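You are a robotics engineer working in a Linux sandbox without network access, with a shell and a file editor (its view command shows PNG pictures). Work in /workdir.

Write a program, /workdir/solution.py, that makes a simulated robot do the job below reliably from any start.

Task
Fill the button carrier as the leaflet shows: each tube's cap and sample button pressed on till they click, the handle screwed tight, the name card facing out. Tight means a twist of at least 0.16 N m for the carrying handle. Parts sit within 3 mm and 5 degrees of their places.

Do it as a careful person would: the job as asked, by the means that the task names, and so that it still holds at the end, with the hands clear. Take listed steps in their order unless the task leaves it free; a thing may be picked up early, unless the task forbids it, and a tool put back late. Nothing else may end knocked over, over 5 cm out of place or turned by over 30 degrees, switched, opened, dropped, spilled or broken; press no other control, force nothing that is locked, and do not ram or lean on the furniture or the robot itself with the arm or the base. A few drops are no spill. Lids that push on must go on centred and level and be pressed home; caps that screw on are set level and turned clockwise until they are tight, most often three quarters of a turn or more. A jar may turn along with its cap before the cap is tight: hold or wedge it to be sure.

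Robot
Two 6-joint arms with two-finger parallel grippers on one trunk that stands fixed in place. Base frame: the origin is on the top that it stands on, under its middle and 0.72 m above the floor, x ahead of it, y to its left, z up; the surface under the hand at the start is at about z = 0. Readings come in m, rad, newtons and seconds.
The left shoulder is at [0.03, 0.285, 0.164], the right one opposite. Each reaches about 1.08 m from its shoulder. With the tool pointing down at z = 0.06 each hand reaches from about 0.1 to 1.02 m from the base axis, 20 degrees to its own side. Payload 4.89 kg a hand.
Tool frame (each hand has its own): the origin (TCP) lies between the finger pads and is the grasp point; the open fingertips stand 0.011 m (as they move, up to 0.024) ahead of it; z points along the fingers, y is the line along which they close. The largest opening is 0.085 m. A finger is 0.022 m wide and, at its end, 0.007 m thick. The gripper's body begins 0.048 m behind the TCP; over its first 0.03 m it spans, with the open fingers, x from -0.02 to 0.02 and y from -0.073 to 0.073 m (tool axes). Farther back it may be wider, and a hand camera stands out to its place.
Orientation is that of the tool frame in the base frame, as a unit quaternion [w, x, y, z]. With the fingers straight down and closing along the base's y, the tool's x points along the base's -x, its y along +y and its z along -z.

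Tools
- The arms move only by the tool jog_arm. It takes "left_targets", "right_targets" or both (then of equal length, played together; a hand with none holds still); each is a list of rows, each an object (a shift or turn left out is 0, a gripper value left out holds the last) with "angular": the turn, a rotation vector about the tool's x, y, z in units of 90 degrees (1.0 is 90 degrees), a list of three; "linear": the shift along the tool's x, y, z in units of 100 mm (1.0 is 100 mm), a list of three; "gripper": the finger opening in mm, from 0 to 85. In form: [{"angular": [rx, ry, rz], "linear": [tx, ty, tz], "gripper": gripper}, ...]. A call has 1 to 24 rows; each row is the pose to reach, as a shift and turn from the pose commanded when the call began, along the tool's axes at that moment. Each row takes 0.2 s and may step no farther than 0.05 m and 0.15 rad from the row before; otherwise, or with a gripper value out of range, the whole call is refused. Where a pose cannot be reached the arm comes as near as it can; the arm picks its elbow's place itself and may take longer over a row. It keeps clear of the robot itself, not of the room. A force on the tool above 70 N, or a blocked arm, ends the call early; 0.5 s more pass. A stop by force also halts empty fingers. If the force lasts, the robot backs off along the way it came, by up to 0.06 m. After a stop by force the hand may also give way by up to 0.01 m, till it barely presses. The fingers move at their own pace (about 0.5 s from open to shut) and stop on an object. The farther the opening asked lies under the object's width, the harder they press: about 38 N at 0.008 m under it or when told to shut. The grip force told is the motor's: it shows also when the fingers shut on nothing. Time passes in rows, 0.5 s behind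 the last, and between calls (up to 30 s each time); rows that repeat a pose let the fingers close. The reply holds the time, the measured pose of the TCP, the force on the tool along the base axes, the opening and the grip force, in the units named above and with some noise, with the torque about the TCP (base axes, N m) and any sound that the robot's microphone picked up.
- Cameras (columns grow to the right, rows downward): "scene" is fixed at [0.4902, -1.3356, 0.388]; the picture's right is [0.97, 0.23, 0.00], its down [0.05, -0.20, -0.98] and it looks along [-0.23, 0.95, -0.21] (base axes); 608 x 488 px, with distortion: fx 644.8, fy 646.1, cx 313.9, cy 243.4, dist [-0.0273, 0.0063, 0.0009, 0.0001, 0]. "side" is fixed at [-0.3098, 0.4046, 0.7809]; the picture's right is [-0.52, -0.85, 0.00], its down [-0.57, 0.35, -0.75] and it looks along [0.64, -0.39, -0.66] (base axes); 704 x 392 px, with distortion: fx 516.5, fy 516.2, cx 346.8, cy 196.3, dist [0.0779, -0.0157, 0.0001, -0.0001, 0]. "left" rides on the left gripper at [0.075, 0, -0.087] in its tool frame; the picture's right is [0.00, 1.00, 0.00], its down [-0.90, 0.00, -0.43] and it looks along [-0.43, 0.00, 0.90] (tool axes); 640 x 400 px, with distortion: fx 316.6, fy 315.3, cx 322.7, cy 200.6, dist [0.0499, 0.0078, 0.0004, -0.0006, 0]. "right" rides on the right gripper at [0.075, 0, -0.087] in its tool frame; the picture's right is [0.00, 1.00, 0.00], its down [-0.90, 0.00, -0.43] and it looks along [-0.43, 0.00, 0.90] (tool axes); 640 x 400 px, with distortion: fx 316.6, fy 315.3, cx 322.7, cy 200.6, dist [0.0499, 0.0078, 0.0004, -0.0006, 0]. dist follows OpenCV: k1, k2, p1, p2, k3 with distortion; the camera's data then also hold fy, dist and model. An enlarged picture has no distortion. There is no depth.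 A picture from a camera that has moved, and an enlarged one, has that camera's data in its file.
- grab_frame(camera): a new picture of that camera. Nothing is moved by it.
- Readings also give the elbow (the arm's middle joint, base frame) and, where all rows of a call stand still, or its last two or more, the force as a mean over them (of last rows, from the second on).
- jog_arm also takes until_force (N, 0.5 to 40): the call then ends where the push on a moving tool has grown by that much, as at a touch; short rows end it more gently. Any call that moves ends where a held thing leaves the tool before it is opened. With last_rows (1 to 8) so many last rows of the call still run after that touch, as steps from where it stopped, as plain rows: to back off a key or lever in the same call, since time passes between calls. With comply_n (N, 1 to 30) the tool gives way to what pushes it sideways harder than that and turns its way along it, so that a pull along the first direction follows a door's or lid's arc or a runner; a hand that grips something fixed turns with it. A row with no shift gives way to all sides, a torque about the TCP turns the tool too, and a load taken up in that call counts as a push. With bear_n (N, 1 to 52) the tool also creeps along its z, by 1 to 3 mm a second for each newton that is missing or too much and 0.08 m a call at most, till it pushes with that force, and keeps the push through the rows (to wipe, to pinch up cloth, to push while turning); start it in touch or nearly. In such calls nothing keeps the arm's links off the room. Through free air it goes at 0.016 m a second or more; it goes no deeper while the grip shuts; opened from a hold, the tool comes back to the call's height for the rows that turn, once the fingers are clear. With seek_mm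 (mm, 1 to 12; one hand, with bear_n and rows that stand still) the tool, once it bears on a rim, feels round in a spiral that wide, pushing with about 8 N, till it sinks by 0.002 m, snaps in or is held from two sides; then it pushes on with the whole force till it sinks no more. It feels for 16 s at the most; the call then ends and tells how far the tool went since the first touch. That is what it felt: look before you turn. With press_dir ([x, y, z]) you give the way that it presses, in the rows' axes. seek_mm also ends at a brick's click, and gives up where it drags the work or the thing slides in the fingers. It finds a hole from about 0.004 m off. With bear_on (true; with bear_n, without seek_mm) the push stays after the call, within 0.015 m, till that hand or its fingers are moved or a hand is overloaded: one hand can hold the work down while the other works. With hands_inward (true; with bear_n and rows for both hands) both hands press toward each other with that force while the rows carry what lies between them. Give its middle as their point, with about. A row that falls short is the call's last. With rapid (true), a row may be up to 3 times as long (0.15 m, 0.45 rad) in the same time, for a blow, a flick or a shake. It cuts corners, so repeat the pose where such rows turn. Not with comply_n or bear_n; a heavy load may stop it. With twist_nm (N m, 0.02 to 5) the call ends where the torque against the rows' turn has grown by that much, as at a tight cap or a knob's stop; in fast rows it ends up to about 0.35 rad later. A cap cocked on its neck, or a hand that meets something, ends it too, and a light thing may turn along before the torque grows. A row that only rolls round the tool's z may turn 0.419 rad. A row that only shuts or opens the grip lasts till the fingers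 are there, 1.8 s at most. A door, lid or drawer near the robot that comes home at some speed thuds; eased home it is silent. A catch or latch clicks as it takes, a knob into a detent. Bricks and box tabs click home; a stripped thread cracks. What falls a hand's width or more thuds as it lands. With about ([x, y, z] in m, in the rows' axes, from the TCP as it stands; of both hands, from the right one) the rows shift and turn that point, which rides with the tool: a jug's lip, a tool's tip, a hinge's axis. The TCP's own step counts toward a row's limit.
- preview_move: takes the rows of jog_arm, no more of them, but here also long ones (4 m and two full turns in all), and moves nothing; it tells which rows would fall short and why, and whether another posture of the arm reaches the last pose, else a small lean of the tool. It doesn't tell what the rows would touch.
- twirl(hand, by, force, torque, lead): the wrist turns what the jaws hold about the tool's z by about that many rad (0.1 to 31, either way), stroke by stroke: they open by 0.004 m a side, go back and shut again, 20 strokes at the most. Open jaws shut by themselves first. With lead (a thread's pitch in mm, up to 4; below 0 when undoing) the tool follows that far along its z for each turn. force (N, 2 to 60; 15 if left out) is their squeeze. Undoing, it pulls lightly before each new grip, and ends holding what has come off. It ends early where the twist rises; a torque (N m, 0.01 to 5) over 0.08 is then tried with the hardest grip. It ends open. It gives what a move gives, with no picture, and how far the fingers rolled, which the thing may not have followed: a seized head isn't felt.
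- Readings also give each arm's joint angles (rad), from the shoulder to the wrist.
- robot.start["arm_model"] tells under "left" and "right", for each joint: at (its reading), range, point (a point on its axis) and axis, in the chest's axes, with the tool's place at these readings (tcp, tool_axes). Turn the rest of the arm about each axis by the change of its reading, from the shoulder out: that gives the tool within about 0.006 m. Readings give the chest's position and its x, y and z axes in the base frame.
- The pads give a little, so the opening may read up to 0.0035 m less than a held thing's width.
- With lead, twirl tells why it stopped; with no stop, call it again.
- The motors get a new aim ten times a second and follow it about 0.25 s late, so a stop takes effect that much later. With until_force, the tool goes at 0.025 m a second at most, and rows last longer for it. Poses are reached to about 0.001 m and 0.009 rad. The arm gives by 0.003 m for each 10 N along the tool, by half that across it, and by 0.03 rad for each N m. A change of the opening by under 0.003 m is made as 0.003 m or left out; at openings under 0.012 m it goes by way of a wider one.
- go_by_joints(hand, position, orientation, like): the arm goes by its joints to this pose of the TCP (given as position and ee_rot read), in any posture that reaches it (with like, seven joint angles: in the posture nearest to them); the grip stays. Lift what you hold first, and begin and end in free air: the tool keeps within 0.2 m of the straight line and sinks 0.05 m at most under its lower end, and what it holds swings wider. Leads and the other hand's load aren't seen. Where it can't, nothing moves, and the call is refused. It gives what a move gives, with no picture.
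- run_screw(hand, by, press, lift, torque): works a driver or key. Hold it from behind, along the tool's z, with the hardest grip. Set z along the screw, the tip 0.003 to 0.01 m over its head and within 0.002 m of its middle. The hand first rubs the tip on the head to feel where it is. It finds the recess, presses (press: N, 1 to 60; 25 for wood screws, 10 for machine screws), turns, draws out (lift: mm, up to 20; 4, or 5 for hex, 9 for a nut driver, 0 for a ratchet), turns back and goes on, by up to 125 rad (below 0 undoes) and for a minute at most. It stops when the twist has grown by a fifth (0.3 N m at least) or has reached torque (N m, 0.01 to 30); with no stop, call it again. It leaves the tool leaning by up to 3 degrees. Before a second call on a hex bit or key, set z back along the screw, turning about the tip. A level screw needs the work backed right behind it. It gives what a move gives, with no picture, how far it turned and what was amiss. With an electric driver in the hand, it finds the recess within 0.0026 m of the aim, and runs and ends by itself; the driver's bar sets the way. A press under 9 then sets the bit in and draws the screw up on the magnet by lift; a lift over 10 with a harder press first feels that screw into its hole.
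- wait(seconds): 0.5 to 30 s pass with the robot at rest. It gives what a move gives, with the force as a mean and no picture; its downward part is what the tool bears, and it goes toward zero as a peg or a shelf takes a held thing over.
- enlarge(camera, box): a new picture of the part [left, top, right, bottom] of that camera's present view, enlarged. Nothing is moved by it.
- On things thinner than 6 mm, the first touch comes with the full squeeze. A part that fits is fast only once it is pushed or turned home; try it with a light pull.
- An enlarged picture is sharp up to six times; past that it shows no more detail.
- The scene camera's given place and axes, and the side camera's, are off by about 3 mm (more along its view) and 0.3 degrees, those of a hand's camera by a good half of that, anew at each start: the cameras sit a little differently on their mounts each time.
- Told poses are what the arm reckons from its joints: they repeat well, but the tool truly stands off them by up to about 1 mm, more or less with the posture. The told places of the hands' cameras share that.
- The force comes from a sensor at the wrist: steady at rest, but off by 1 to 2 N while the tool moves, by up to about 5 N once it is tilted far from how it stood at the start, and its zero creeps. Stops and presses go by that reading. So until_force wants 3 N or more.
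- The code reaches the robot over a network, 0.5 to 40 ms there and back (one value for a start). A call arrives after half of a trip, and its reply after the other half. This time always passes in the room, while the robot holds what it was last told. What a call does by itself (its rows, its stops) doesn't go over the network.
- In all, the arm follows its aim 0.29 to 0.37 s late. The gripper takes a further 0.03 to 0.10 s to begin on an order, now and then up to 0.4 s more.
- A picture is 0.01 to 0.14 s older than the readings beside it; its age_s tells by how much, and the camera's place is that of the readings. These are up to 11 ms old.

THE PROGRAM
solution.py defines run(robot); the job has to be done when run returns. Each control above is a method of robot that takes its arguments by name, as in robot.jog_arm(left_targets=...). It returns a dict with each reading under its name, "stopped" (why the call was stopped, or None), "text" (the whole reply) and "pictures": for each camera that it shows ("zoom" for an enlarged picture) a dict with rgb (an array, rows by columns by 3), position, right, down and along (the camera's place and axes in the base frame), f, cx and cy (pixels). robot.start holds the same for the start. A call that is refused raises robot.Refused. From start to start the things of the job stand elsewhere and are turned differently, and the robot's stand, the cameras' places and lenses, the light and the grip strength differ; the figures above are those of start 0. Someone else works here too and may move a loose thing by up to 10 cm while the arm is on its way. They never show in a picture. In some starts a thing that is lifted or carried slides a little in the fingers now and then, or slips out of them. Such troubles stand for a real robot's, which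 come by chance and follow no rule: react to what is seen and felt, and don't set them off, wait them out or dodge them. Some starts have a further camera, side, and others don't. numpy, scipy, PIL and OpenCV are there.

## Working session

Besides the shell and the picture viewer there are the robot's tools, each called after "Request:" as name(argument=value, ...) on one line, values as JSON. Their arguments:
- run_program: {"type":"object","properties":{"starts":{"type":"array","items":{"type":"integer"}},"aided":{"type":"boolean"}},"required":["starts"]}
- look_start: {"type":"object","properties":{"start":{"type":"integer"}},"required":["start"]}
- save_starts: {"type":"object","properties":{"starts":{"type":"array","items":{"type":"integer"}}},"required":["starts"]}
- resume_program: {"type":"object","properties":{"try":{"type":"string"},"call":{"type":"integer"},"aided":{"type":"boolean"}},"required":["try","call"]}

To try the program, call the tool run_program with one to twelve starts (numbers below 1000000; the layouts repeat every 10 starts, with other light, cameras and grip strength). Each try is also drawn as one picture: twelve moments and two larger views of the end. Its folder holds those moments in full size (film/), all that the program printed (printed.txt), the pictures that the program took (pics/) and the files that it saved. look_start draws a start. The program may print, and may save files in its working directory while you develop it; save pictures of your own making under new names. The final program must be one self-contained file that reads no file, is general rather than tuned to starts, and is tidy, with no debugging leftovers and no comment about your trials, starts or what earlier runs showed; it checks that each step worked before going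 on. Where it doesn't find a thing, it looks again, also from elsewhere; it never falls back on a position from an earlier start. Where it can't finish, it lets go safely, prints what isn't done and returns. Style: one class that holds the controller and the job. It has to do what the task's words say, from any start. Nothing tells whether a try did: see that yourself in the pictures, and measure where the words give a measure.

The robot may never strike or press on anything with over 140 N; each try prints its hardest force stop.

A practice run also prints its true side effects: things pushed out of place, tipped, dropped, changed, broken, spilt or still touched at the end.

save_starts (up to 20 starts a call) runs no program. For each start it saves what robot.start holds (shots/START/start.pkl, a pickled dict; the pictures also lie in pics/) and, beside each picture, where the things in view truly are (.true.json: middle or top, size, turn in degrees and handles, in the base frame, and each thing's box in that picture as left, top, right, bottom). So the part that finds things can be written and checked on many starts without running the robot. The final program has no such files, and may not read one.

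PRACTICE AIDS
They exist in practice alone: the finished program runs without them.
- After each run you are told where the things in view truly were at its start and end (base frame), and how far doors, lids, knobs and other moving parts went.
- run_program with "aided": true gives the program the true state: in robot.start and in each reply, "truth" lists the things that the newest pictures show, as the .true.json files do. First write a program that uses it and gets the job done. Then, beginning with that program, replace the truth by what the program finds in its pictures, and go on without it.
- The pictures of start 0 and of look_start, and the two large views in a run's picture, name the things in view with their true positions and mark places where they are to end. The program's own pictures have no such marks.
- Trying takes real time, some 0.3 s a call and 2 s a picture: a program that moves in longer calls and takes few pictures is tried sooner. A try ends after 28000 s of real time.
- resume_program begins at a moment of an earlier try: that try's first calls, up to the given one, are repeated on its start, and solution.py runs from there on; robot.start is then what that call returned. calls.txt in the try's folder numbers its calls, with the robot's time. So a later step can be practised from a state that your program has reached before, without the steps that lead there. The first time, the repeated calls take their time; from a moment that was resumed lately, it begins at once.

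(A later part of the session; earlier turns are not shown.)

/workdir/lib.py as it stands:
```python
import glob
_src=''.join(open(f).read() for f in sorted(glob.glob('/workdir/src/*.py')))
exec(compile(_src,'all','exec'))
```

```bash
cd /workdir && cat src/40_parts.py src/50_motion.py
```

```text
# ---------------------------------------------------------------- holding the parts

HOLDER = np.array([-0.083, 0.0, 0.0])
# A part's width, the opening that takes it, the opening that lets it go, how deep under its top it is gripped, how far the
# fingertips reach past that point, the height of its top in the carrier, and that height while its place is looked at.
HOLD = {
    "tube": SimpleNamespace(width=0.029, open=0.045, loose=0.045, depth=0.016, inset=0.016, seated=0.103, hover=0.15),
    "cap": SimpleNamespace(width=0.037, open=0.053, loose=0.053, depth=0.0085, inset=0.0075, seated=0.11, hover=0.175),
    "button": SimpleNamespace(width=0.023, open=0.039, loose=0.039, depth=0.002, inset=0.003, seated=0.1172, hover=0.18),
    "handle": SimpleNamespace(width=0.032, open=0.048, loose=0.048, depth=0.011, inset=0.013, seated=0.17, hover=0.215),
    "card": SimpleNamespace(width=0.002, open=0.013, loose=0.006, depth=0.007, inset=0.006, seated=0.059, hover=0.1)}
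LIFT, SQUEEZE = 0.05, 0.007
YAWS = [turn(Z, yaw) for yaw in np.radians(np.arange(0, 360, 15))]


def part_solids(kind, top, axes):
    if kind == "card":
        return [solid(top - CARD_HALF[2] * axes[:, 2], CARD_HALF, axes=axes)]
    shape = ROUND[kind]
    pieces = [(shape.radius, 0.024), (0.0075, shape.height)] if kind == "handle" else [(shape.radius, shape.height)]
    return [solid(top - length / 2 * axes[:, 2], (0, 0, length / 2), radius, axes=axes) for radius, length in pieces]


def stand_solids(kind, top, axes):
    """What a part stands in at the start."""
    if kind == "card":
        return [solid(at(top, 0.011), (0.006, 0.046, 0.011), axes=axes), upright(top - 0.115 * axes[:, 1], 0.018, 0.035)]
    return {"tube": [upright(top, 0.045, 0.03)], "handle": [upright(top, 0.018, 0.035)]}.get(kind, [])


def part_balls(kind):
    """A part as balls (x, y, z, radius) from the middle of its top."""
    return np.array({
        "tube": [(0, 0, -d, 0.0145) for d in np.linspace(0.012, 0.083, 7)],
        "cap": [(0.0095 * np.cos(a), 0.0095 * np.sin(a), -0.0095, 0.0105) for a in np.arange(8) * np.pi / 4],
        "button": [(0, 0, -0.003, 0.0115)],
        "handle": [(0, 0, -0.012, 0.017)] + [(0, 0, -d, 0.0075) for d in np.linspace(0.03, 0.135, 10)],
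        "card": [(0, y, -d, 0.002) for y in np.linspace(-0.04, 0.04, 8) for d in (0.002, 0.025, 0.048)]}[kind])


def grasps(kind):
    """Ways to hold a part, the best first: a cost, the TCP and the tool's axes from the middle of its top, and the way up."""
    hold, ways = HOLD[kind], []
    if kind == "card":
        choices = itertools.product((90, -90), (0, 3, -3, 6, -6, 12, -12), (0.033 * Y, -0.033 * Y))
    else:
        choices = [(0, tilt, back * np.sign(tilt) * X) for tilt in (0, 12, -12, 24, -24, 36, -36, 45, -45)
                   for back in ((0, 0.005) if kind == "cap" and tilt else (0,))]
    for yaw, tilt, aside in choices:
        axes = pointing_down(*np.radians([yaw, tilt]))
        raised = 0.005 * abs(axes[2, 0]) * (kind in ("cap", "button"))
        tcp = aside + (raised - hold.depth) * Z - (tip_of(hold.width) - hold.inset) * axes[:, 2]
        cost = abs(tilt) / 30 + (kind != "card") * (0.3 * (tilt < 0) + 80 * norm(aside))
        ways.append(SimpleNamespace(cost=cost, tcp=tcp, axes=axes, up=-axes[:, 2] if kind == "cap" else Z))
    return sorted(ways, key=lambda way: way.cost)


def tool_for(grasp, top, axes):
    """The pose of the tool when a part that is held so has this pose."""
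    return top + axes @ grasp.tcp, axes @ grasp.axes


TIGHT = 0.16
COLOURED = ("tube", "cap", "button")
# For setting a part in: from how far over its place it goes slowly, the force that ends its way, and how near it then is.
ENTRY = {"tube": (0.028, 12, 0.012), "cap": (0.018, 6, 0.006), "button": (0.012, 5, 0.0045),
         "handle": (0.02, 6, 0.009), "card": (0.018, 3, 0.006)}
# Where each kind of thing is looked for at first: the middle and the half sizes of an area.
ZONES = {"tube": (np.array([0.3, 0.28, 0]), 0.28), "cap": (np.array([0.17, -0.28, 0]), (0.19, 0.25)),
         "button": (np.array([0.25, -0.3, 0]), (0.15, 0.28)), "handle": (np.array([0.1, 0.2, 0]), 0.25),
         "card": (np.array([0.1, 0.28, 0]), 0.2), "carrier": (np.array([0.2, 0, 0]), 0.15), "leaflet": (np.array([0.36, -0.33, 0]), 0.2)}
# Where the hands' cameras stand for the first look round, and the tools' tilt there in degrees.
POSTS = {"right": [((0.3, -0.25, 0.48), 18), ((0.2, 0.0, 0.5), 35), ((0.26, -0.36, 0.48), 20)],
         "left": [((0.42, 0.27, 0.48), 35), ((0.33, 0.2, 0.46), 25)]}


# ---------------------------------------------------------------- the controller and the job

class CarrierJob:
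    def __init__(self, robot):
        self.robot = robot
        self.state = robot.start
        self.random = np.random.default_rng(0)
        self.things = {}
        self.parts = {(kind, colour): SimpleNamespace(kind=kind, colour=colour, name=f"{colour or ''} {kind}".strip(), top=None,
                                                      axes=np.eye(3), face=-1, not_at=[], doubted=False, placed=False, done=False)
                      for kind in HOLD for colour in (COLOURS if kind in COLOURED else [None])}
        self.carrier = None
        self.layout = None
        self.clicked = False
        self.wall = 0.58
        self.held = {hand: None for hand in HANDS}
        self.barred = {hand: [] for hand in HANDS}
        self.gains = {hand: np.ones(3) for hand in HANDS}
        self.correction = {hand: np.zeros(6) for hand in HANDS}
        self.cameras = {}
        for hand in HANDS:
            view, (tcp, axes) = make_view(robot.start["pictures"][hand]), self.pose(hand)
            view.eye, view.axes = (view.eye - tcp) @ axes, axes.T @ view.axes
            self.cameras[hand] = view

    # -- readings

    def call(self, control, **arguments):
        reply = getattr(self.robot, control)(**arguments)
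        if "left_position" in reply:
            self.state = reply
        self.clicked |= any(sound in str(reply.get("heard")) for sound in ("snap", "click"))
        return reply

    def pose(self, hand):
        w, x, y, z = self.state[hand + "_ee_rot"]
        return np.array(self.state[hand + "_position"]), Rotation.from_quat([x, y, z, w]).as_matrix()

    def joints(self, hand):
        return np.delete(self.state[hand + "_joint angles"], 2)

    def width(self, hand):
        return self.state[hand + "_grip_width"]

    def force(self, hand):
        return np.array(self.state[hand + "_ft_force"])

    # -- keeping clear

    def obstacles(self, ignore=()):
        return [s for name, solids in self.things.items() if name not in ignore for s in solids]

    def shoulder_room(self, hand, swings):
        """The least room that the shoulder has on its way from here to each of these angles."""
        now = self.joints(hand)[0]
        steps = now + np.arange(-120, 121) * 0.04
        centres, radii = link_balls(forward(hand, np.c_[steps, np.zeros((len(steps), 5))])[2][1:2], 0.02)
        room = (distance_to(centres, self.obstacles(["unseen"])) - radii).min(1) - 0.002
        room = np.where(room >= room[120] - 0.001, np.maximum(room, 0.001), room)
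        return np.interp(swings, steps, np.r_[np.minimum.accumulate(room[120::-1])[:0:-1], np.minimum.accumulate(room[120:])])

    def spare(self, hand, q, width=None, loaded=True, ignore=(), others=None):
        """For rows of joint angles: the room left beyond the least that has to be kept.

        There is a row of results for each posture of the other arm in others, if that is given.
        """
        q = np.atleast_2d(q)
        postures = [self.joints(OTHER[hand])] if others is None else others
        result = np.full((len(postures), len(q)), -1.0)
        good = joints_allowed(np.nan_to_num(q, nan=9))
        if good.any():
            tcp, axes, links = forward(hand, q[good])
            load = self.held[hand].balls if loaded and self.held[hand] else np.empty((0, 4))
            balls = np.vstack([load, gripper_balls(self.width(hand) if width is None else width)])
            tool = tcp[:, None] + balls[:, :3] @ axes.transpose(0, 2, 1)
            arm, arm_radii = link_balls(links[2:])
            wrist, wrist_radii = link_balls(links[5:])
            body, radii = np.concatenate([tool, arm], 1), np.r_[balls[:, 3], arm_radii + 0.002]
            front, front_radii = np.concatenate([tool, wrist], 1), np.r_[balls[:, 3], wrist_radii]
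            gaps = [distance_to(body, self.obstacles(ignore)) - radii - 0.002,
                    distance_to(body, POST) - radii - 0.006 * (np.arange(len(radii)) >= len(load)),
                    distance_to(front, FEET) - front_radii,
                    self.wall - body[..., 1] - radii - 0.012,
                    body[..., 2] - radii + 0.012,
                    link_distance(tool, links[4]) - balls[:, 3] - 0.03]
            gaps += [link_distance(front, link) - front_radii - keep for link, keep in zip(links, (0.03, 0.038, 0.037))]
            own = np.min([g.min(1) for g in gaps], 0)
            for row, posture in zip(result, postures):
                row[good] = np.minimum(own, (distance_to(body, arm_solids(OTHER[hand], posture)) - radii).min(1) - 0.026)
            result[:, good] = np.where(self.shoulder_room(hand, q[good, 0]) > 0, result[:, good], -1)
        return result[0] if others is None else result

    def route(self, hand, goal, keep):
        """Joint angles from here to goal with clear straight stretches between them, or None."""
        ends = np.array([self.joints(hand), goal])
        at_ends = self.spare(hand, ends)
        if at_ends[1] < 0:
            return None

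        def clear(a, b):
            q = np.linspace(a, b, int(np.abs(b - a) @ LEVER / 0.015) + 2)
            away = np.abs(q[:, None] - ends) @ LEVER
            return np.all(self.spare(hand, q) >= np.minimum(keep, (at_ends - 0.001 + 0.05 * away).min(1)))

        if clear(*ends):
            return ends
        tcp, axes, _ = forward(hand, ends)
        outward = unit((tcp - FOOT * MIRROR[hand]) * [1, 1, 0])
        near = np.vstack([inverse(hand, tcp + up * Z + out * outward - back * axes[:, :, 2], axes)
                          for up in (0.0, 0.05, 0.1, 0.2) for out, back in ((0, 0), (0.05, 0), (0.12, 0), (0, 0.06))])
        loose = self.random.uniform([ends[:, 0].min() - 0.5, -0.8, 0.6, 0, 0, 0], [ends[:, 0].max() + 0.5, 0.6, 2.3, 0, 0, 0], (300, 6))
        mix = ends[0] + self.random.random((len(loose), 1)) * (ends[1] - ends[0])
        loose[:, 3] = loose[:, 1] + loose[:, 2] - (mix[:, 1] + mix[:, 2] - mix[:, 3])
        loose[:, 4:] = mix[:, 4:]
        near, loose = near[self.spare(hand, near) > keep / 2], loose[self.spare(hand, loose) > keep + 0.01]
        nodes = np.vstack([ends, near, loose[:40]])
        cost = norm((nodes[:, None] - nodes) * LEVER, axis=-1) + 0.05
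        checked = set()
        for _ in range(200):
            length, before = dijkstra(cost, indices=0, return_predecessors=True)
            if not np.isfinite(length[1]):
                return None
            path = [1]
            while path[0] != 0:
                path.insert(0, before[path[0]])
            for a, b in zip(path, path[1:]):
                if (a, b) not in checked and not clear(nodes[a], nodes[b]):
                    cost[a, b] = cost[b, a] = 0
                    break
                checked.add((a, b))
            else:
                return nodes[path]
        return None

    def parking(self, hand):
        """Where this arm is and where else it can wait."""
        return np.vstack([self.joints(hand), PARKED[self.spare(hand, PARKED, others=[PARKED[1]])[0] > 0.015]])

    # -- moving

    def jog(self, hand, poses, opening=None, **options):
        """One jog through poses given in the base frame; False if it is stopped or falls short."""
        tcp, axes = self.pose(hand)
        rows = [{"linear": (10 * (p - tcp) @ axes).tolist(),
                 "angular": (Rotation.from_matrix(axes.T @ r).as_rotvec() * 2 / np.pi).tolist()} for p, r in poses]
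        if opening is not None:
            rows = [dict(row, gripper=1000 * opening) for row in rows]
        reply = self.call("jog_arm", **{hand + "_targets": rows}, **options)
        if "out of reach" in reply["text"] and norm(self.pose(hand)[0] - poses[-1][0]) > 0.002:
            self.barred[hand].append(self.joints(hand))
            return False
        return not reply["stopped"]

    def follow(self, hand, poses, opening=None, **options):
        return all(self.jog(hand, poses[first:first + 22], opening, **options) for first in range(0, len(poses), 22))

    def slide(self, hand, goal, goal_axes=None, step=0.025, **options):
        """A straight move of the tool."""
        tcp, axes = self.pose(hand)
        spin = np.zeros(3) if goal_axes is None else Rotation.from_matrix(goal_axes @ axes.T).as_rotvec()
        count = int(1.5 * max(norm(goal - tcp) / step, norm(spin) / 0.12)) + 1
        poses = [(tcp + t * (goal - tcp), turn(spin, t) @ axes) for t in eased(count)]
        return self.follow(hand, poses + poses[-1:], **options)

    def set_fingers(self, hand, opening):
        self.call("jog_arm", **{hand + "_targets": [{"gripper": 1000 * opening}] * 2})
        return self.width(hand)

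    def travel(self, hand, path, opening=None):
        """Moves along a route."""
        rows = []
        for a, b in zip(path, path[1:]):
            tcp, axes, _ = forward(hand, np.linspace(a, b, 21))
            spin = Rotation.from_matrix(axes[1:] @ axes[:-1].transpose(0, 2, 1)).magnitude()
            count = int(30 * max(norm(np.diff(tcp, axis=0), axis=1).max() / 0.042, spin.max() / 0.125)) + 1
            rows += [a + t * (b - a) for t in eased(count)] + [b]
        tcp, axes, _ = forward(hand, np.array(rows))
        return self.follow(hand, list(zip(tcp, axes)), opening) and norm(self.pose(hand)[0] - tcp[-1]) < 0.01

    def go(self, hand, goal):
        for keep in (0.015, 0.004):
            path = self.route(hand, goal, keep)
            if path is not None:
                return self.travel(hand, path)
        return False

    def make_way(self, hand, q, **model):
        """Moves the other arm aside, if need be, so that this one has room in all these postures."""
        other = OTHER[hand]
        places = self.parking(other)
        room = np.minimum(self.spare(hand, q, others=places, **model).min(1), 0.05)
        gap = [(distance_to(link_balls(forward(hand, q)[2][4:])[0], arm_solids(other, place))).min() for place in places]
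        merit = room + 0.1 * np.minimum(gap, 0.22) - 0.002 * np.abs(places - places[0]) @ LEVER
        for i in np.argsort(-merit):
            if room[i] < 0:
                break
            if i == 0 or self.go(other, places[i]):
                return True
        return False

    # -- looking

    def snap(self, hand, box=None):
        if box is None:
            picture = self.call("grab_frame", camera=hand)["pictures"][hand]
        else:
            picture = self.call("enlarge", camera=hand, box=box)["pictures"]["zoom"]
        return corrected(make_view(picture, self.gains[hand]), self.correction[hand])

    def snap_at(self, hand, point, radius):
        """An enlarged picture of what lies within radius of the point."""
        tcp, axes = self.pose(hand)
        camera, point = self.cameras[hand], (point - tcp) @ axes
        size = np.array(camera.rgb.shape[1::-1])
        depth = (point - camera.eye) @ camera.axes[:, 2]
        half = size / size[1] * np.clip(camera.lens[0, 0] * radius / depth, size[1] / 10, size[1] / 2)
        middle = np.clip(project(camera, point), half, size - half)
        return self.snap(hand, [int(round(v)) for v in np.r_[middle - half, middle + half]])

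    def look_at(self, hand, target, distance, facing=-Z, spread=0.03):
        """Brings the hand's camera to where nothing hides the target; False if there is no such place."""
        axes = np.array([pointing_down(yaw, tilt) for yaw in np.radians(np.arange(0, 360, 15))
                         for tilt in np.radians(np.arange(-25, 60, 10))])
        sight = axes @ SIGHT
        eyes = target - distance * sight
        q = inverse(hand, eyes - axes @ CAMERA_AT, axes)
        spare = self.spare(hand, q)
        cost = 2 * norm(sight - facing, axis=1) + 0.5 * norm((q - self.joints(hand)) * LEVER, axis=1) + 10 * np.maximum(0.04 - spare, 0)
        corners = target + spread * np.array([X, -X, Y, -Y])
        tried = 0
        for i in sorted(np.flatnonzero(spare > 0.012), key=lambda i: cost[i]):
            lines = eyes[i] + np.linspace(0.05, 0.9, 20)[:, None, None] * (corners - eyes[i])
            blinds = arm_solids(hand, q[i])[:7] + arm_solids(OTHER[hand], self.joints(OTHER[hand])) + POST
            if distance_to(lines, blinds).min() > 0.001:
                if self.go(hand, q[i]):
                    return True
                tried += 1
                if tried == 3:
                    break
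        return False

    def stand_at(self, hand, eye, yaw, tilt):
        """Brings the hand's camera to this place; the angles are the tool's, in degrees."""
        axes = pointing_down(*np.radians([yaw, tilt]))
        q = inverse(hand, eye - axes @ CAMERA_AT, axes)[0]
        return self.spare(hand, q)[0] > 0.005 and self.go(hand, q)

    def calibrate(self, hand, shots):
        """Finds how the camera sits on its mount from pictures of the open fingers, given with the tool's poses."""
        def scene(shift):
            return [(corrected(view, np.r_[shift, 0, 0, 0]), finger_outline(*pose, 0.085)) for view, pose in shots]

        shift, share = fit_outlines(scene, np.zeros(3), black_edge, (0.005, 0.002, 0.0015))
        if share > 0.5:
            self.correction[hand][:3] += shift
        return share > 0.5
```

```bash
cd /workdir && cat src/60_job.py
```

```text
    # -- what is where

    def note(self, part, top, axes=np.eye(3)):
        part.top, part.axes = top, axes
        self.things[part.name] = part_solids(part.kind, top, axes)

    def note_carrier(self, place):
        self.carrier = place
        self.things["carrier"] = [solid(at(place, CARRIER_TOP / 2), np.r_[CARRIER_HALF, CARRIER_TOP / 2], axes=turn(Z, place[2]))]
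        for part in self.parts.values():
            if part.placed:
                self.note(part, self.seat(part), turn(Z, place[2]))

    def seat(self, part):
        """Where the top of a part belongs."""
        offset = HOLES[self.layout.index(part.colour)] if part.colour else HOLDER * (part.kind == "card")
        return at(self.carrier, HOLD[part.kind].seated) + turn(Z, self.carrier[2]) @ offset

    def detect(self, part, view, near, half):
        """The pose in which the view shows a part that is still to be fitted, within half of near; or None."""
        if part.kind == "card":
            return find_card(view, near, half)
        tops = find_round(view, part.kind, part.colour, at(near, ROUND[part.kind].top), half)
        tops = [top for top in tops if all(norm((top - wrong)[:2]) > 0.012 for wrong in part.not_at)]
        if part.kind == "tube":
            index = list(COLOURS).index(part.colour)
            votes = [label_votes(view, top) for top in tops]
            tops = [top for top, vote in zip(tops, votes) if vote[index] > max(0.35, np.delete(vote, index).max())]
        return (tops[0], np.eye(3)) if tops else None

    def take_in(self, view, parts):
        """Notes those of the parts that the view shows, and gives the others."""
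        missing = []
        for part in parts:
            near, half = ZONES[part.kind] if part.top is None else (part.top, 0.13)
            pose = self.detect(part, view, near, half)
            if pose is None:
                missing.append(part)
            else:
                self.note(part, *pose)
                self.things[part.name + "'s stand"] = stand_solids(part.kind, *pose)
        return missing

    def views_of(self, target, distance=0.38, hands=None):
        """Pictures of a place from one side after another."""
        hands = hands or sorted(HANDS, key=lambda hand: norm(self.pose(hand)[0] - target))
        for facing, hand in itertools.product((-Z - 0.2 * X, -Z + 0.4 * Y, -Z - 0.4 * Y, -Z - 0.6 * X), hands):
            if self.look_at(hand, target, distance, unit(facing)):
                yield self.snap(hand)

    def search(self, part):
        """Looks for a part round where it was last seen, and notes where its fellows are as well."""
        fellows = [p for p in self.parts.values() if p.kind == part.kind and not p.placed and p.top is not None and p is not part]
        for view in self.views_of(at(ZONES[part.kind][0] if part.top is None else part.top, 0.03)):
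            self.take_in(view, fellows)
            if not self.take_in(view, [part]):
                return
        raise RuntimeError(f"the {part.name} is not to be seen")

    def search_carrier(self, first=()):
        near = ZONES["carrier"][0] if self.carrier is None else at(self.carrier, 0)
        for view in itertools.chain(first, self.views_of(near)):
            place = find_carrier(view, near, 0.15)
            if place is not None:
                return self.note_carrier(place)
        raise RuntimeError("the carrier is not to be seen")

    def tour(self, hand, posts):
        """Pictures from several posts, which also serve to calibrate the camera."""
        shots = []
        for eye, tilt in posts:
            if self.stand_at(hand, np.array(eye), 0, tilt):
                if not shots:
                    self.gains[hand] = white_balance(255 * self.snap(hand).rgb)
                shots.append((self.snap(hand), self.pose(hand)))
        if not shots or not self.calibrate(hand, shots):
            raise RuntimeError(f"the {hand} camera doesn't show the fingers where they should be")
        return [corrected(view, self.correction[hand]) for view, _ in shots]

    def read_leaflet(self, views):
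        for view in itertools.chain(views, self.views_of(ZONES["leaflet"][0], 0.48)):
            found = find_leaflet(view)
            if found is None:
                continue
            foot, axes = found
            sheet = solid(foot + LEAFLET_HALF[0] * axes[:, 0], LEAFLET_HALF, rounding=0.003, axes=axes)
            behind = solid(at(foot + 2 * LEAFLET_HALF[0] * axes[:, 0], 0.13), (0.015, LEAFLET_HALF[1], 0.13), axes=axes @ turn(Y, np.pi / 2 - LEAFLET_LEAN))
            self.things["leaflet"] = [sheet, behind]
            self.layout = read_plan(view, foot + axes @ PLAN_AT, axes)
            if self.layout is None and self.look_at("right", foot + axes @ PLAN_AT, 0.4):
                self.layout = read_plan(self.snap_at("right", foot + axes @ PLAN_AT, 0.07), foot + axes @ PLAN_AT, axes)
            if self.layout:
                return
        raise RuntimeError("the leaflet can't be read")

    def survey(self):
        """Finds everything from well above it."""
        self.things["unseen"] = [solid((0.5, -0.35, 0.12), (0.2, 0.35, 0.15)), solid((0.3, 0, 0.05), (0.45, 0.6, 0.05))]
        self.slide("right", at(self.pose("right")[0], 0.36))
        views = self.tour("right", POSTS["right"])
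        missing = [part for part in self.parts.values() if part.kind != "tube"]
        for view in views:
            missing = self.take_in(view, missing)
        self.read_leaflet(views[::-1])
        self.search_carrier(views)
        if self.parts["handle", None].top is None:
            self.search(self.parts["handle", None])
        views = self.tour("left", POSTS["left"])
        self.wall = max(self.wall, *map(find_wall, views))
        missing = [part for part in self.parts.values() if part.top is None]
        for view in views:
            missing = self.take_in(view, missing)
        for part in missing:
            if part.top is None and part.kind != "card":
                self.search(part)
        del self.things["unseen"]

    # -- picking up and carrying

    def goals(self, part):
        """The poses in which a part may be set in its place, and their costs."""
        seat = self.seat(part)
        if part.kind != "card":
            return [(seat, axes) for axes in YAWS], np.zeros(len(YAWS))
        leans = np.array([0, 3, 6, 10])
        foot, axes = seat - 2 * CARD_HALF[2] * Z, turn(Z, self.carrier[2] + np.pi * (part.face > 0))
        leaning = [turn(turn(Z, self.carrier[2]) @ Y, -np.radians(lean)) @ axes for lean in leans]
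        return [(foot + 2 * CARD_HALF[2] * a[:, 2], a) for a in leaning], leans / 3

    def options(self, hand, grasp, poses, rises, width, ignore, least=0.0):
        """For each pose of a part: the arm's joint angles with the tool raised so, and what its lack of room costs."""
        tcp, axes = map(np.array, zip(*(tool_for(grasp, *pose) for pose in poses)))
        q = np.array([inverse(hand, tcp + rise, axes) for rise in rises])
        places = self.parking(OTHER[hand])
        room = self.spare(hand, q.reshape(-1, 6), width, False, ignore, places).reshape(len(places), len(rises), -1).min(1).max(0)
        usable = (room > least) & (np.abs(q[0] - q[-1]).max(1) < 1)
        for posture in self.barred[hand]:
            usable &= (np.abs(q - posture) @ LEVER).min(0) > 0.06
        return q, np.where(usable, 60 * np.maximum(0.012 - room, 0), np.inf)

    def place_options(self, hand, grasp, part):
        hold = HOLD[part.kind]
        poses, costs = self.goals(part)
        rises = np.linspace(0 * Z, (hold.hover - hold.seated) * Z, 4)
        below = [p.name for p in self.parts.values() if p.colour == part.colour and part.colour]
        q, cost = self.options(hand, grasp, poses, rises, hold.loose, [part.name] + below, -0.002 * (part.kind == "card"))
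        return poses, q, cost + costs

    def plan(self, part):
        """Chooses the hand and the grasp that have the most room at both ends of the way."""
        starts = [(part.top, part.axes @ axes) for axes in (YAWS[:1] if part.kind == "card" else YAWS)]
        best = SimpleNamespace(cost=np.inf)
        for grasp, hand in itertools.product(grasps(part.kind), HANDS):
            if best.cost < grasp.cost + 0.4 and hand == HANDS[0]:
                break
            ups = np.array([axes @ grasp.up for _, axes in starts])
            pick, pick_cost = self.options(hand, grasp, starts, np.linspace(0 * ups, LIFT * ups, 4), HOLD[part.kind].open, [part.name])
            if np.isfinite(pick_cost).any():
                _, place, place_cost = self.place_options(hand, grasp, part)
                ways = 0.3 * np.abs(pick[-1][:, None] - place[-1]) @ LEVER + 0.15 * (np.abs(pick[-1] - self.joints(hand)) @ LEVER)[:, None]
                cost = np.nan_to_num(grasp.cost + pick_cost[:, None] + place_cost + ways, nan=np.inf, posinf=np.inf)
                i, k = np.unravel_index(cost.argmin(), cost.shape)
                if cost[i, k] < best.cost:
                    best = SimpleNamespace(cost=cost[i, k], hand=hand, grasp=grasp, axes=starts[i][1], postures=np.vstack([place[-1, k], pick[:, i]]))
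        if best.cost == np.inf:
            raise RuntimeError(f"no hand has room for the {part.name}")
        return best

    def spot(self, hand, part, half):
        """The exact pose of a part that is near the hand and within half of where it was noted; or None."""
        view = self.snap_at(hand, part.top, 0.025 + half + 0.03 * (part.kind == "card"))
        if part.kind == "card":
            return fit_card(view, part.top, part.axes)
        pose = self.detect(part, view, part.top, half)
        top = pose and fit_round(view, part.kind, pose[0])
        return None if top is None else (top, part.axes)

    def approach(self, part):
        """Brings a hand over a part, wherever that is by then."""
        for _ in range(5):
            plan = self.plan(part)
            hand, opening = plan.hand, HOLD[part.kind].open
            if abs(self.width(hand) - opening) > 0.003:
                self.set_fingers(hand, opening)
            if not (self.make_way(hand, plan.postures, ignore=[part.name]) and self.go(hand, plan.postures[-1])):
                raise RuntimeError(f"the way to the {part.name} is not clear")
            expected, pose = part.top, self.spot(hand, part, 0.025)
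            if pose is None:
                self.search(part)
                if norm(part.top - expected) < 0.006:
                    part.not_at.append(part.top) if part.doubted else None
                    part.doubted = True
                continue
            self.note(part, *pose)
            if norm(part.top - expected) < 0.008:
                return plan
        raise RuntimeError(f"the {part.name} can't be made out")

    def pick(self, part):
        plan = self.approach(part)
        hand, hold = plan.hand, HOLD[part.kind]
        part_axes = part.axes if part.kind == "card" else plan.axes
        tcp, axes = tool_for(plan.grasp, part.top, part_axes)
        up, clear = part_axes @ plan.grasp.up, hold.depth + hold.inset + 0.01
        if not (self.slide(hand, tcp + clear * up, axes) and self.slide(hand, tcp, axes, step=0.008, until_force=6)):
            self.slide(hand, tcp + LIFT * up)
            raise RuntimeError(f"something is in the way of the fingers at the {part.name}")
        self.set_fingers(hand, max(hold.width - SQUEEZE, 0))
        tcp, axes = self.pose(hand)
        top = part.top - axes[:, 1] * ((part.top - tcp) @ axes[:, 1])
        self.take_hold(hand, part, top, part_axes)
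        del self.things[part.name]
        self.slide(hand, tcp + LIFT * up, step=0.012)
        self.check_grip(hand)
        return hand

    def take_hold(self, hand, part, top, part_axes):
        """Notes that the hand holds a part, which is in this pose now."""
        tcp, axes = self.pose(hand)
        balls = part_balls(part.kind)
        balls[:, :3] = (top + balls[:, :3] @ part_axes.T - tcp) @ axes
        self.held[hand] = SimpleNamespace(part=part, tcp=(tcp - top) @ part_axes, axes=part_axes.T @ axes, balls=balls)

    def held_pose(self, hand):
        tcp, axes = self.pose(hand)
        part_axes = axes @ self.held[hand].axes.T
        return tcp - part_axes @ self.held[hand].tcp, part_axes

    def check_grip(self, hand):
        part = self.held[hand].part
        if not -min(0.004, HOLD[part.kind].width / 2) < self.width(hand) - HOLD[part.kind].width < 0.002:
            self.held[hand] = None
            raise RuntimeError(f"the {part.name} is not in the fingers")

    def check_hold(self, hand):
        """Makes sure that the part is still in the fingers, and sees how it sits there."""
        part, (top, axes) = self.held[hand].part, self.held_pose(hand)
        self.check_grip(hand)
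        view = self.snap_at(hand, top, 0.06 if part.kind == "card" else 0.03)
        seen = None if part.kind == "card" else fit_round(view, part.kind, top, axes)
        if seen is not None:
            self.take_hold(hand, part, seen, axes)

    def carry(self, hand):
        """Brings the held part over its place, and gives the pose in which it is to be set there."""
        part = self.held[hand].part
        for _ in range(4):
            poses, q, cost = self.place_options(hand, self.held[hand], part)
            best = np.nan_to_num(cost + 0.3 * np.abs(q[-1] - self.joints(hand)) @ LEVER, nan=np.inf, posinf=np.inf).argmin()
            if cost[best] == np.inf or not self.make_way(hand, q[-1:, best]):
                raise RuntimeError(f"there is no room to set the {part.name} in its place")
            arrived = self.go(hand, q[-1, best])
            self.check_hold(hand)
            if not arrived:
                continue
            planned, yaw = self.seat(part), self.carrier[2]
            seat = self.sight_seat(hand, part)
            if seat is None:
                self.search_carrier([self.snap(hand)])
            elif norm(seat - planned) < 0.008:
                top, axes = poses[best]
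                return top + seat - planned, turn(Z, self.carrier[2] - yaw) @ axes
        raise RuntimeError(f"the {part.name} doesn't get to its place")

    def sight_seat(self, hand, part):
        """Measures from close by where the top of a part has to go; None if that place isn't there."""
        seat = self.seat(part)
        if part.kind in ("cap", "button"):
            below = {"cap": "tube", "button": "cap"}[part.kind]
            top = at(seat, HOLD[below].seated)
            top = fit_round(self.snap_at(hand, top, 0.035), below, top)
            return None if top is None else at(top, seat[2])
        place = fit_carrier(self.snap(hand), self.carrier)
        if place is None:
            return None
        self.note_carrier(place)
        return self.seat(part)

    # -- setting down

    def lower(self, hand, top, axes, start, force):
        """Lowers the held part from start over a pose till it touches; gives how far its top is still over that pose."""
        tcp, tool = tool_for(self.held[hand], top, axes)
        self.slide(hand, tcp + start * Z, tool, step=0.012, until_force=force)
        if not self.state["stopped"]:
            self.slide(hand, tcp - 0.006 * Z, tool, step=0.004, until_force=force)
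        return self.held_pose(hand)[0][2] - top[2]

    def set_in(self, hand, top, axes, start, force, inside):
        """Lowers the held part into its place, feeling round for the opening if it stops more than inside over it."""
        part = self.held[hand].part
        if self.lower(hand, top, axes, start, force) > inside:
            self.jog(hand, [self.pose(hand)] * 4, bear_n=force, seek_mm=3, press_dir=(-Z @ self.pose(hand)[1]).tolist())
        if self.held_pose(hand)[0][2] - top[2] > inside:
            self.slide(hand, self.pose(hand)[0] + 0.02 * Z, step=0.012)
            raise RuntimeError(f"the {part.name} doesn't go in")

    def release(self, hand):
        part, pose = self.held[hand].part, self.held_pose(hand)
        self.set_fingers(hand, HOLD[part.kind].loose)
        self.held[hand] = None
        self.note(part, *pose)
        self.slide(hand, self.pose(hand)[0] + LIFT * Z, step=0.015)

    def see_seated(self, hand, part, over=0.0):
        """Checks that a round part stands in its place, and gives the middle of its top."""
        top = self.seat(part) + over * Z
        view = self.snap_at(hand, top, 0.04)
        seen = fit_round(view, part.kind, top)
        if seen is None:
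            raise RuntimeError(f"the {part.name} is not in its place")
        return seen

    def upright_over(self, hand, point, rise, width, ignore):
        """Brings the hand over a point with its fingers straight down, and gives the tool's axes."""
        grasp = SimpleNamespace(tcp=np.zeros(3), axes=DOWN)
        q, cost = self.options(hand, grasp, [(point, axes) for axes in YAWS], (0 * Z, rise * Z), width, ignore)
        best = np.nan_to_num(cost + np.abs(q[-1] - self.joints(hand)) @ LEVER, nan=np.inf, posinf=np.inf).argmin()
        if cost[best] == np.inf or not (self.make_way(hand, q[-1:, best]) and self.go(hand, q[-1, best])):
            raise RuntimeError("the hand has no room over the carrier")
        return YAWS[best] @ DOWN

    def press_home(self, hand, part):
        """Presses a cap or a button with the shut fingertips, harder and harder till it clicks."""
        tip = tip_of(0.0)
        axes = self.upright_over(hand, self.seat(part) + tip * Z, 0.04, self.width(hand), [p.name for p in self.parts.values() if p.colour == part.colour])
        tcp = at(self.see_seated(hand, part, 0.001), HOLD[part.kind].seated + tip)
        self.set_fingers(hand, 0.0)
        self.slide(hand, tcp + 0.012 * Z, axes, until_force=5)
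        self.slide(hand, tcp - 0.004 * Z, axes, step=0.003, until_force=5)
        level = self.state["stopped"] and self.pose(hand)[0][2] < tcp[2] + 0.004
        for force in (15, 28, 40, 52):
            if level and not self.clicked:
                self.jog(hand, [self.pose(hand)] * 4, bear_n=force)
        self.slide(hand, tcp + 0.035 * Z, axes)
        if not self.clicked:
            raise RuntimeError(f"the {part.name} doesn't click")

    def screw_tight(self, hand, part):
        """Runs the handle down its stud, then turns on till the twist is there."""
        grasp = grasps("handle")[0]
        axes = self.upright_over(hand, self.seat(part) + grasp.tcp, 0.055, 0.048, [part.name])
        top = self.see_seated(hand, part, 0.005)
        self.slide(hand, top + grasp.tcp + 0.03 * Z, axes)
        if not self.slide(hand, top + grasp.tcp, axes, step=0.008, until_force=6):
            raise RuntimeError("something is in the way of the fingers at the handle")
        for _ in range(5):
            if self.call("twirl", hand=hand, by=12, force=15, torque=0.07, lead=1.25)["stopped"]:
                break
        twist = 0
        for _ in range(3):
            self.call("twirl", hand=hand, by=0.7, force=30, torque=1.5 * TIGHT, lead=1.25)
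            twist = self.try_twist(hand)
            if twist > 1.1 * TIGHT:
                break
        self.slide(hand, self.pose(hand)[0] + 0.06 * Z, step=0.015)
        if twist < TIGHT:
            raise RuntimeError(f"the handle takes a twist of only {twist:.2f} N m")

    def try_twist(self, hand):
        """Turns the knob on in small steps, and gives the twist that it then bears."""
        idle, twists = self.state[hand + "_torque"][2], []
        self.set_fingers(hand, 0.0)
        while len(twists) < 12 and (len(twists) < 2 or min(twists[-2:]) < 1.3 * TIGHT):
            self.call("jog_arm", **{hand + "_targets": [{"angular": [0, 0, 0.01]}] * 2})
            twists.append(self.state[hand + "_torque"][2] - idle)
        self.set_fingers(hand, HOLD["handle"].loose)
        return np.mean(twists[-2:])

    # -- the job

    def view_card(self, hand, top, axes, sides):
        """Looks at the card's face from the first of these sides that the hand can; gives its pose and its printed side."""
        middle = top - 0.02 * Z
        for side, aside in itertools.product(sides, (0, 0.5, -0.5)):
            if self.look_at(hand, middle, 0.25, unit(aside * axes[:, 1] - 0.6 * side * axes[:, 0] - Z)):
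                view = self.snap_at(hand, middle, 0.065)
                pose, slant = fit_card(view, top, axes), unit(view.eye - middle) @ axes[:, 0]
                if pose is not None and abs(slant) > 0.25:
                    return pose, np.sign(slant) * (1 if shows_print(view, *pose) else -1)
        raise RuntimeError("the card can't be made out")

    def inspect_card(self, part):
        if part.top is None:
            self.search(part)
        plan = self.plan(part)
        self.make_way(plan.hand, plan.postures, ignore=[part.name])
        pose, part.face = self.view_card(plan.hand, part.top, part.axes, (1, -1))
        self.note(part, *pose)

    def see_card(self, hand, part):
        """Checks that the card stands in its holder with its name facing out."""
        seat, axes = self.seat(part), turn(Z, self.carrier[2])
        (top, seen), face = self.view_card(hand, seat, axes, [-1])
        if face > 0 or norm(top - seat) > 0.004 or abs(seen[:, 1] @ axes[:, 0]) > 0.07:
            raise RuntimeError("the card doesn't stand right in its holder")

    def put(self, part):
        """Brings a part into its place and lets go of it there."""
        hand = next((hand for hand in HANDS if self.held[hand]), None)
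        if hand is None:
            if part.kind == "card":
                self.inspect_card(part)
            hand = self.pick(part)
        top, axes = self.carry(hand)
        self.clicked = False
        start, force, inside = ENTRY[part.kind]
        self.set_in(hand, top, axes, start, force, inside)
        self.release(hand)
        part.placed = True
        return hand

    def fit(self, part):
        """Does one part's step, again if it goes wrong."""
        hand = None
        for attempt in range(5):
            try:
                if attempt and not part.placed and not any(self.held.values()):
                    self.search(part)
                if not part.placed:
                    hand = self.put(part)
                if part.kind == "tube":
                    self.see_seated(hand, part)
                elif part.kind == "handle":
                    self.screw_tight(hand, part)
                elif part.kind == "card":
                    self.see_card(hand, part)
                else:
                    self.press_home(hand, part)
                self.note_carrier(self.carrier)
                part.done = True
                return
            except RuntimeError as trouble:
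                self.trouble = trouble
        raise self.trouble

    def steps(self):
        return [self.parts[kind, colour] for kind in HOLD for colour in (self.layout if kind in COLOURED else [None])]

    def do(self):
        try:
            if self.layout is None:
                self.survey()
            for part in self.steps():
                if not part.done:
                    self.fit(part)
        except (RuntimeError, self.robot.Refused) as trouble:
            print("Stopped:", trouble)
            print("Not done:", ", ".join(part.name for part in self.parts.values() if not part.done))
        for hand in HANDS:
            if self.pose(hand)[0][2] < 0.25:
                self.go(hand, PARKED[1])


def run(robot):
    CarrierJob(robot).do()
```

```bash
cd /workdir && cat devlog.py dry.py rv.py; cat x.py; ls runs | tail -40; ls
```

```text
# ======== development only
import pickle, os, glob, time, functools
def fmt(x):
    if isinstance(x,np.ndarray): return '('+' '.join(f'{v*1e3:.1f}' if x.size==3 and np.abs(x).max()<0.8 else f'{v:.2f}' for v in x.ravel())+')' if x.size<9 else 'R'
    if isinstance(x,(float,np.floating)): return f'{x:.4g}'
    if isinstance(x,(tuple,list)): return '['+' '.join(fmt(v) for v in x)+']'
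    if isinstance(x,SimpleNamespace): return getattr(x,'name','ns')
    return str(x)
TN={'tube':'%s button tube','cap':'%s cap','button':'%s sample button'}
class Dev(CarrierJob):
    ncalls=0; npics=0; LOG=None
    def __init__(s,robot):
        P=robot.start.setdefault('pictures',{})
        for h in HANDS:
            if h not in P: P[h]=robot.grab_frame(camera=h)['pictures'][h]
        super().__init__(robot); s.tr={t['name']:t for t in robot.start.get('truth',[])}; s.saved=[]
        Dev.LOG=open('log.txt','w')
    def log(s,*a,loud=False):
        line=f"[{s.state['time']:.0f}|{s.ncalls}] "+' '.join(fmt(x) for x in a); print(line,file=Dev.LOG,flush=True)
        if loud: print(line[:170])
    def call(s,control,**k):
        r=super().call(control,**k); s.ncalls+=1
        if r.get('pictures') and control in('grab_frame','enlarge'): s.fresh={t['name']:t for t in r.get('truth',[])}
        st=r.get('stopped')
        if r.get('heard'): s.log('    heard',r['heard'],loud='snap' not in str(r['heard']))
        if st and 'as much as was asked' not in st and 'twist at' not in st: s.log('    STOP',control,st[:150],loud=True)
        if control=='twirl': s.log('    twirl',k['by'],r.get('fingers rolled'),st,s.pose(k['hand'])[0])
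        return r
    def jog(s,hand,poses,opening=None,**o):
        r=super().jog(hand,poses,opening,**o); d=s.pose(hand)[0]-poses[-1][0]
        if 'out of reach' in s.state['text']:
            s.log('    SHORT',hand,d,s.joints(hand),s.joints(OTHER[hand]),loud=True); s.log([l for l in s.state['text'].split('\n') if 'reach' in l])
        return r
    def set_fingers(s,h,o):
        r=super().set_fingers(h,o); s.log('    fingers',o*1e3,r*1e3,s.state[h+'_finger_force']); return r
    def snap(s,hand,box=None):
        v=super().snap(hand,box); s.last_view=v
        s.saved.append(dict(n=s.ncalls,hand=hand,box=box,eye=v.eye,axes=v.axes,lens=v.lens,dist=v.dist,gains=s.gains[hand],pose=s.pose(hand),width=s.width(hand),
            held=s.held[hand] and (s.held[hand].part.name,*s.held_pose(hand)),carrier=s.carrier,truth=s.fresh,why=__import__('sys')._getframe(2 if box else 1).f_code.co_name,now=getattr(s,'now',None),
            jpg=cv2.imencode('.png',np.uint8(np.clip(v.rgb,0,1)*255))[1] if False else None))
        return v
    def truth(s,p):
        t=s.fresh.get('name card' if p.kind=='card' else TN.get(p.kind,'%s')%p.colour)
        return t
    def off(s,p,top,axes):
        t=s.truth(p)
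        if not t: return 'no truth'
        h={'tube':0.0475,'cap':0.0093,'button':0.0063,'card':0.025}[p.kind]
        return ['truth-exp',np.array(t['centre'])-(top-h*axes[:,2]),'tilt',t.get('tilt'),'yaw',t.get('yaw')]
    def plan(s,p):
        t=time.time(); r=super().plan(p); s.log('  plan',r.hand,'cost',r.cost,'tilt',round(float(np.degrees(np.arcsin(r.grasp.axes[2,0])))),r.grasp.tcp,round(time.time()-t,1)); return r
    def spot(s,h,p,half):
        r=super().spot(h,p,half); s.log('  spot',r and r[0]-p.top,(fit_card.last[1:] if p.kind=='card' else getattr(fit_round,'last',[0])[1:]),r and s.off(p,*r),loud=r is None); return r
    def check_hold(s,h):
        p=s.held[h].part; a=s.held_pose(h)
        super().check_hold(h); b=s.held_pose(h); d=(b[0]-a[0])@s.pose(h)[1]; o=s.off(p,*a)
        s.log('  hold',s.width(h),s.state[h+'_finger_force'],'moved',d,'dr',fit_round.last[0][2]*1e3,fit_round.last[1:],o,loud=norm(d)>0.002 or (o!='no truth' and norm(o[1])>0.003))
    def sight_seat(s,h,p):
        a=s.seat(p); r=super().sight_seat(h,p); s.log('  seat',r,None if r is None else r-a,fit_round.last[1:] if p.kind in('cap','button') else fit_carrier.last,loud=r is None); return r
    def lower(s,h,top,axes,start,force):
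        r=super().lower(h,top,axes,start,force); s.log('  lower',r*1e3,(s.held_pose(h)[0]-top),s.force(h),bool(s.state['stopped']),loud=r>ENTRY[s.held[h].part.kind][2]); return r
    def see_seated(s,h,p,over=0.0):
        r=super().see_seated(h,p,over); s.log('  seated',r-s.seat(p),fit_round.last[1:],s.off(p,r,np.eye(3))); return r
    def view_card(s,h,top,axes,sides):
        r=super().view_card(h,top,axes,sides); s.log('  card',r[0][0]-top,r[1],shows_print.last,fit_card.last[1],s.off(s.parts['card',None],*r[0]),loud=True); return r
    def try_twist(s,h):
        r=super().try_twist(h); s.log('  twist',r,loud=True); return r
    def search(s,p):
        s.log('  search',p,p.top,loud=True); super().search(p); s.log('  found',p.top,loud=True)
    def search_carrier(s,first=()):
        super().search_carrier(first); s.log('  carrier',s.carrier)
    def survey(s):
        super().survey(); s.log('survey',s.layout,s.wall,s.correction['left'][:3],s.correction['right'][:3])
        for p in s.parts.values():
            t=s.tr.get('name card' if p.kind=='card' else TN.get(p.kind,'%s')%p.colour); e=None if not t or p.top is None else norm((p.top-t['centre'])[:2])
            s.log('  ',p,p.top,e and e*1e3,loud=p.top is None or bool(e and e>0.006))
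    def fit(s,p):
        s.now=p.name; s.log('FIT',p)
        pickle.dump({k:v for k,v in vars(s).items() if k not in('robot','state','saved','last_view','cameras')},open(f'ck_{p.name.replace(" ","_")}_{s.ncalls}.pkl','wb'))
        super().fit(p)
        if p.name==STOP_AFTER: raise RuntimeError('enough')
    def __setattr__(s,k,v):
        if k=='trouble': s.log('  TROUBLE',v,loud=True)
        object.__setattr__(s,k,v)
def run(robot):
    j=Dev(robot)
    if RESUME:
        vars(j).update(pickle.load(open(glob.glob(f'/workdir/runs/{RESUME[0]}*/**/ck_{RESUME[1]}_*.pkl',recursive=True)[0],'rb')))
    try: j.do(); j.log('END',[p.name for p in j.parts.values() if not p.done],loud=True); extra(j)
    finally: pickle.dump(j.saved,open('views.pkl','wb'))
def extra(j):
    p=j.parts['card',None]; j.call('enlarge',camera='scene',box=[200,150,440,340]); j.log('card',j.truth(p),j.carrier and j.seat(p) if False else '')
RESUME=None
STOP_AFTER=None
from lib import *; from d8 import *
import sys,time
from t7 import views
class Fake(CarrierJob):
    def __init__(s,start):
        class R: pass
        r=R(); r.start=start; super().__init__(r); s.state={k:v for k,v in start.items() if k!='pictures'}; s.rows=0
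    def jog(s,hand,poses,opening=None,**o):
        p,ax=poses[-1]; q=inverse(hand,p,ax)[0]; assert np.isfinite(q).all(),'ik'
        x,y,z,w=Rotation.from_matrix(ax).as_quat(); s.state.update({hand+'_position':p,hand+'_ee_rot':[w,x,y,z],hand+'_joint angles':np.insert(q,2,0),'stopped':None}); s.rows+=len(poses); return True
    def set_fingers(s,hand,o): s.state[hand+'_grip_width']=o if o>0.039 or not getattr(s,'cur',None) else max(o,HOLD[s.cur.kind].width)
    def spot(s,h,p,half): return p.top,p.axes
    def check_hold(s,h): pass
    def check_grip(s,h): pass
    def sight_seat(s,h,p): return s.seat(p)
    def snap(s,h,box=None): return None
def setup(n):
    start=pickle.load(open(f'shots/{n%10 if n%10!=6 else 6}/start.pkl','rb')); j=Fake(start); V,T,D=views(20+n%10)
    j.slide('right',at(j.pose('right')[0],0.36)); miss=list(j.parts.values())
    for k in 'ACDB':
        if k in V: miss=j.take_in(V[k],miss)
    for p in miss:
        j.note(p,at(T[p.colour+' button tube']['centre'],0.1))
    j.read_leaflet([V['A']]); j.search_carrier([V['C']]); j.wall=find_wall(V['D']) if 'D' in V else 0.592
    return j
if __name__=='__main__':
  for n in map(int,sys.argv[1:]):
    j=setup(n); t=time.time(); line=f'{n}:'
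    for p in j.steps():
        try:
            j.cur=p; pl=j.plan(p); line+=f' {p.kind[0]}{pl.hand[0].upper()}{np.degrees(np.arcsin(pl.grasp.axes[2,0])):.0f}/{pl.cost:.1f}'
            h=j.pick(p); top,ax=j.carry(h)
            if p.kind=='card': line+=f' along {pl.grasp.tcp[1]*1e3:.0f} lean {np.degrees(np.arccos(min(ax[2,2],1))):.0f}'
            j.slide(h,*tool_for(j.held[h],top,ax)); j.cur=None; j.release(h); p.placed=True; j.note_carrier(j.carrier)
            if p.kind in('cap','button'): j.upright_over(h,j.seat(p)+0.024*Z,0.04,j.width(h),[q.name for q in j.parts.values() if q.colour==p.colour])
            if p.kind=='handle': j.upright_over(h,j.seat(p),0.055,0.048,[p.name])
        except RuntimeError as e:
            line+=f' !!{e}!!'; pickle.dump({k:v for k,v in vars(j).items() if k not in('robot','cameras')},open(f'fail{n}.pkl','wb')); j.held={h:None for h in HANDS}; p.placed=True; j.note_carrier(j.carrier)
    print(line,f'rows {j.rows} {time.time()-t:.0f}s',flush=True)
from lib import *
import pickle,json,glob,os
from PIL import Image
np.set_printoptions(precision=1,suppress=True,linewidth=190)
def load(run):
    d=sorted(glob.glob(f'/workdir/runs/{run}*'))[0]; S=pickle.load(open(d+'/views.pkl','rb'))
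    F=[f for f in sorted(glob.glob(d+'/pics/*.png'),key=lambda f:int(os.path.basename(f).split('_')[0])) if not os.path.basename(f).startswith('000')]
    J=[json.load(open(f[:-4]+'.json')) for f in F]; i=0; out=[]
    for e in S:
        while i<len(F) and not(norm(np.array(J[i]['position'])-e['eye'])<0.008 and abs(J[i]['f']-e['lens'][0,0])<0.01 and norm(np.array(J[i]['along'])-e['axes'][:,2])<0.01): i+=1
        if i==len(F): break
        out.append(SimpleNamespace(**e,file=F[i])); i+=1
    return out
def view(e):
    rgb=cv2.GaussianBlur(np.float32(np.asarray(Image.open(e.file).convert('RGB'))*e.gains/255),(0,0),0.7)
    return SimpleNamespace(rgb=rgb,lens=e.lens,dist=e.dist,eye=e.eye,axes=e.axes)
def draw(v,pts,col=(0,255,0),im=None,k=1):
    if im is None: im=np.ascontiguousarray(cv2.resize(np.uint8(np.clip(v.rgb,0,1)*255),None,fx=k,fy=k,interpolation=cv2.INTER_CUBIC))
    for u in project(v,pts).reshape(-1,2): cv2.circle(im,tuple(int(x) for x in np.clip(np.rint((u+0.5)*k-0.5),-99,9999)),1,col,-1)
    return im
def save(ims,out,cols=3):
    h=max(i.shape[0] for i in ims); w=max(i.shape[1] for i in ims); W=np.zeros((h*((len(ims)+cols-1)//cols),w*min(cols,len(ims)),3),np.uint8)
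    for k,i in enumerate(ims): W[k//cols*h:k//cols*h+i.shape[0],k%cols*w:k%cols*w+i.shape[1]]=i
    Image.fromarray(W).save(out)
def crop(im,v,p,r,k=1):
    u=(project(v,p)*k).astype(int); P=np.pad(im,((r,r),(r,r),(0,0))); u=np.clip(u,0,np.array(im.shape[1::-1])); return P[u[1]:u[1]+2*r,u[0]:u[0]+2*r]
def run(robot):
    j=Dev(robot); d=glob.glob('/workdir/runs/022_start31*')[0]
    vars(j).update(pickle.load(open(glob.glob(d+'/ck_card_*.pkl')[0],'rb')))
    e=[e for e in pickle.load(open(d+'/views.pkl','rb')) if e['now']=='card' and e['why']=='sight_seat'][0]
    p=j.parts['card',None]; h='right'; j.take_hold(h,p,*e['held'][1:]); del j.things['card']
    seat=np.array([0.1242,-0.0262,0.059]); ax=e['held'][2]; home=j.pose(h)
    for dx,dy in [(1.4,y) for y in (0,0.7,-0.7,1.4,-1.4,2.1,-2.1,2.8,-2.8)]:
        top=seat+np.array([dx,dy,0])*1e-3; tcp,tool=tool_for(j.held[h],top,ax)
        j.slide(h,tcp+0.016*Z,tool); j.slide(h,tcp-0.003*Z,tool,step=0.002,until_force=3)
        r=j.held_pose(h)[0]-top; F=j.force(h); Tq=j.state[h+'_torque']
        j.slide(h,*home); j.snap_at(h,j.held_pose(h)[0],0.06); t=j.truth(p); tb=j.fresh.get('purple cap')
        print(dx,dy,fmt(r),F,Tq,t['centre'],t['tilt'],t['foot_top_z'],tb and tb['centre'])
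    pickle.dump(j.saved,open('views.pkl','wb'))
002_start7
003_start7
004_start4
005_start4
006_start8
007_start0
007_start8
008_start20
008_start21
008_start22
008_start23
008_start24
008_start25
008_start26
008_start27
008_start28
008_start29
009_start20
010_start20
011_start20
012_start20
013_start20
014_start20
015_start20
016_start30
017_start30
018_start30
019_start30
020_start30
021_start30
022_start31
022_start32
022_start33
022_start34
022_start35
023_start31
024_start31
base0.py
bound.pkl
d1.txt
d2.txt
d8.py
dev.py
devlog.py
dry.py
exp1.py
exp2.py
exp3.py
exp_collect.py
fail4.pkl
fail8.pkl
lib.py
meas.py
mk.sh
mont.py
pics
runs
rv.py
shots
solution.py
src
start0
t1.py
t10.py
t11.py
t12.py
t13.py
t14.py
t15.py
t16.py
t17.py
t18.py
t19.py
t2.py
t20.py
t21.py
t22.py
t23.py
t3.py
t4.py
t5.py
t6.py
t7.py
t8.py
t9.py
v
x.py
```

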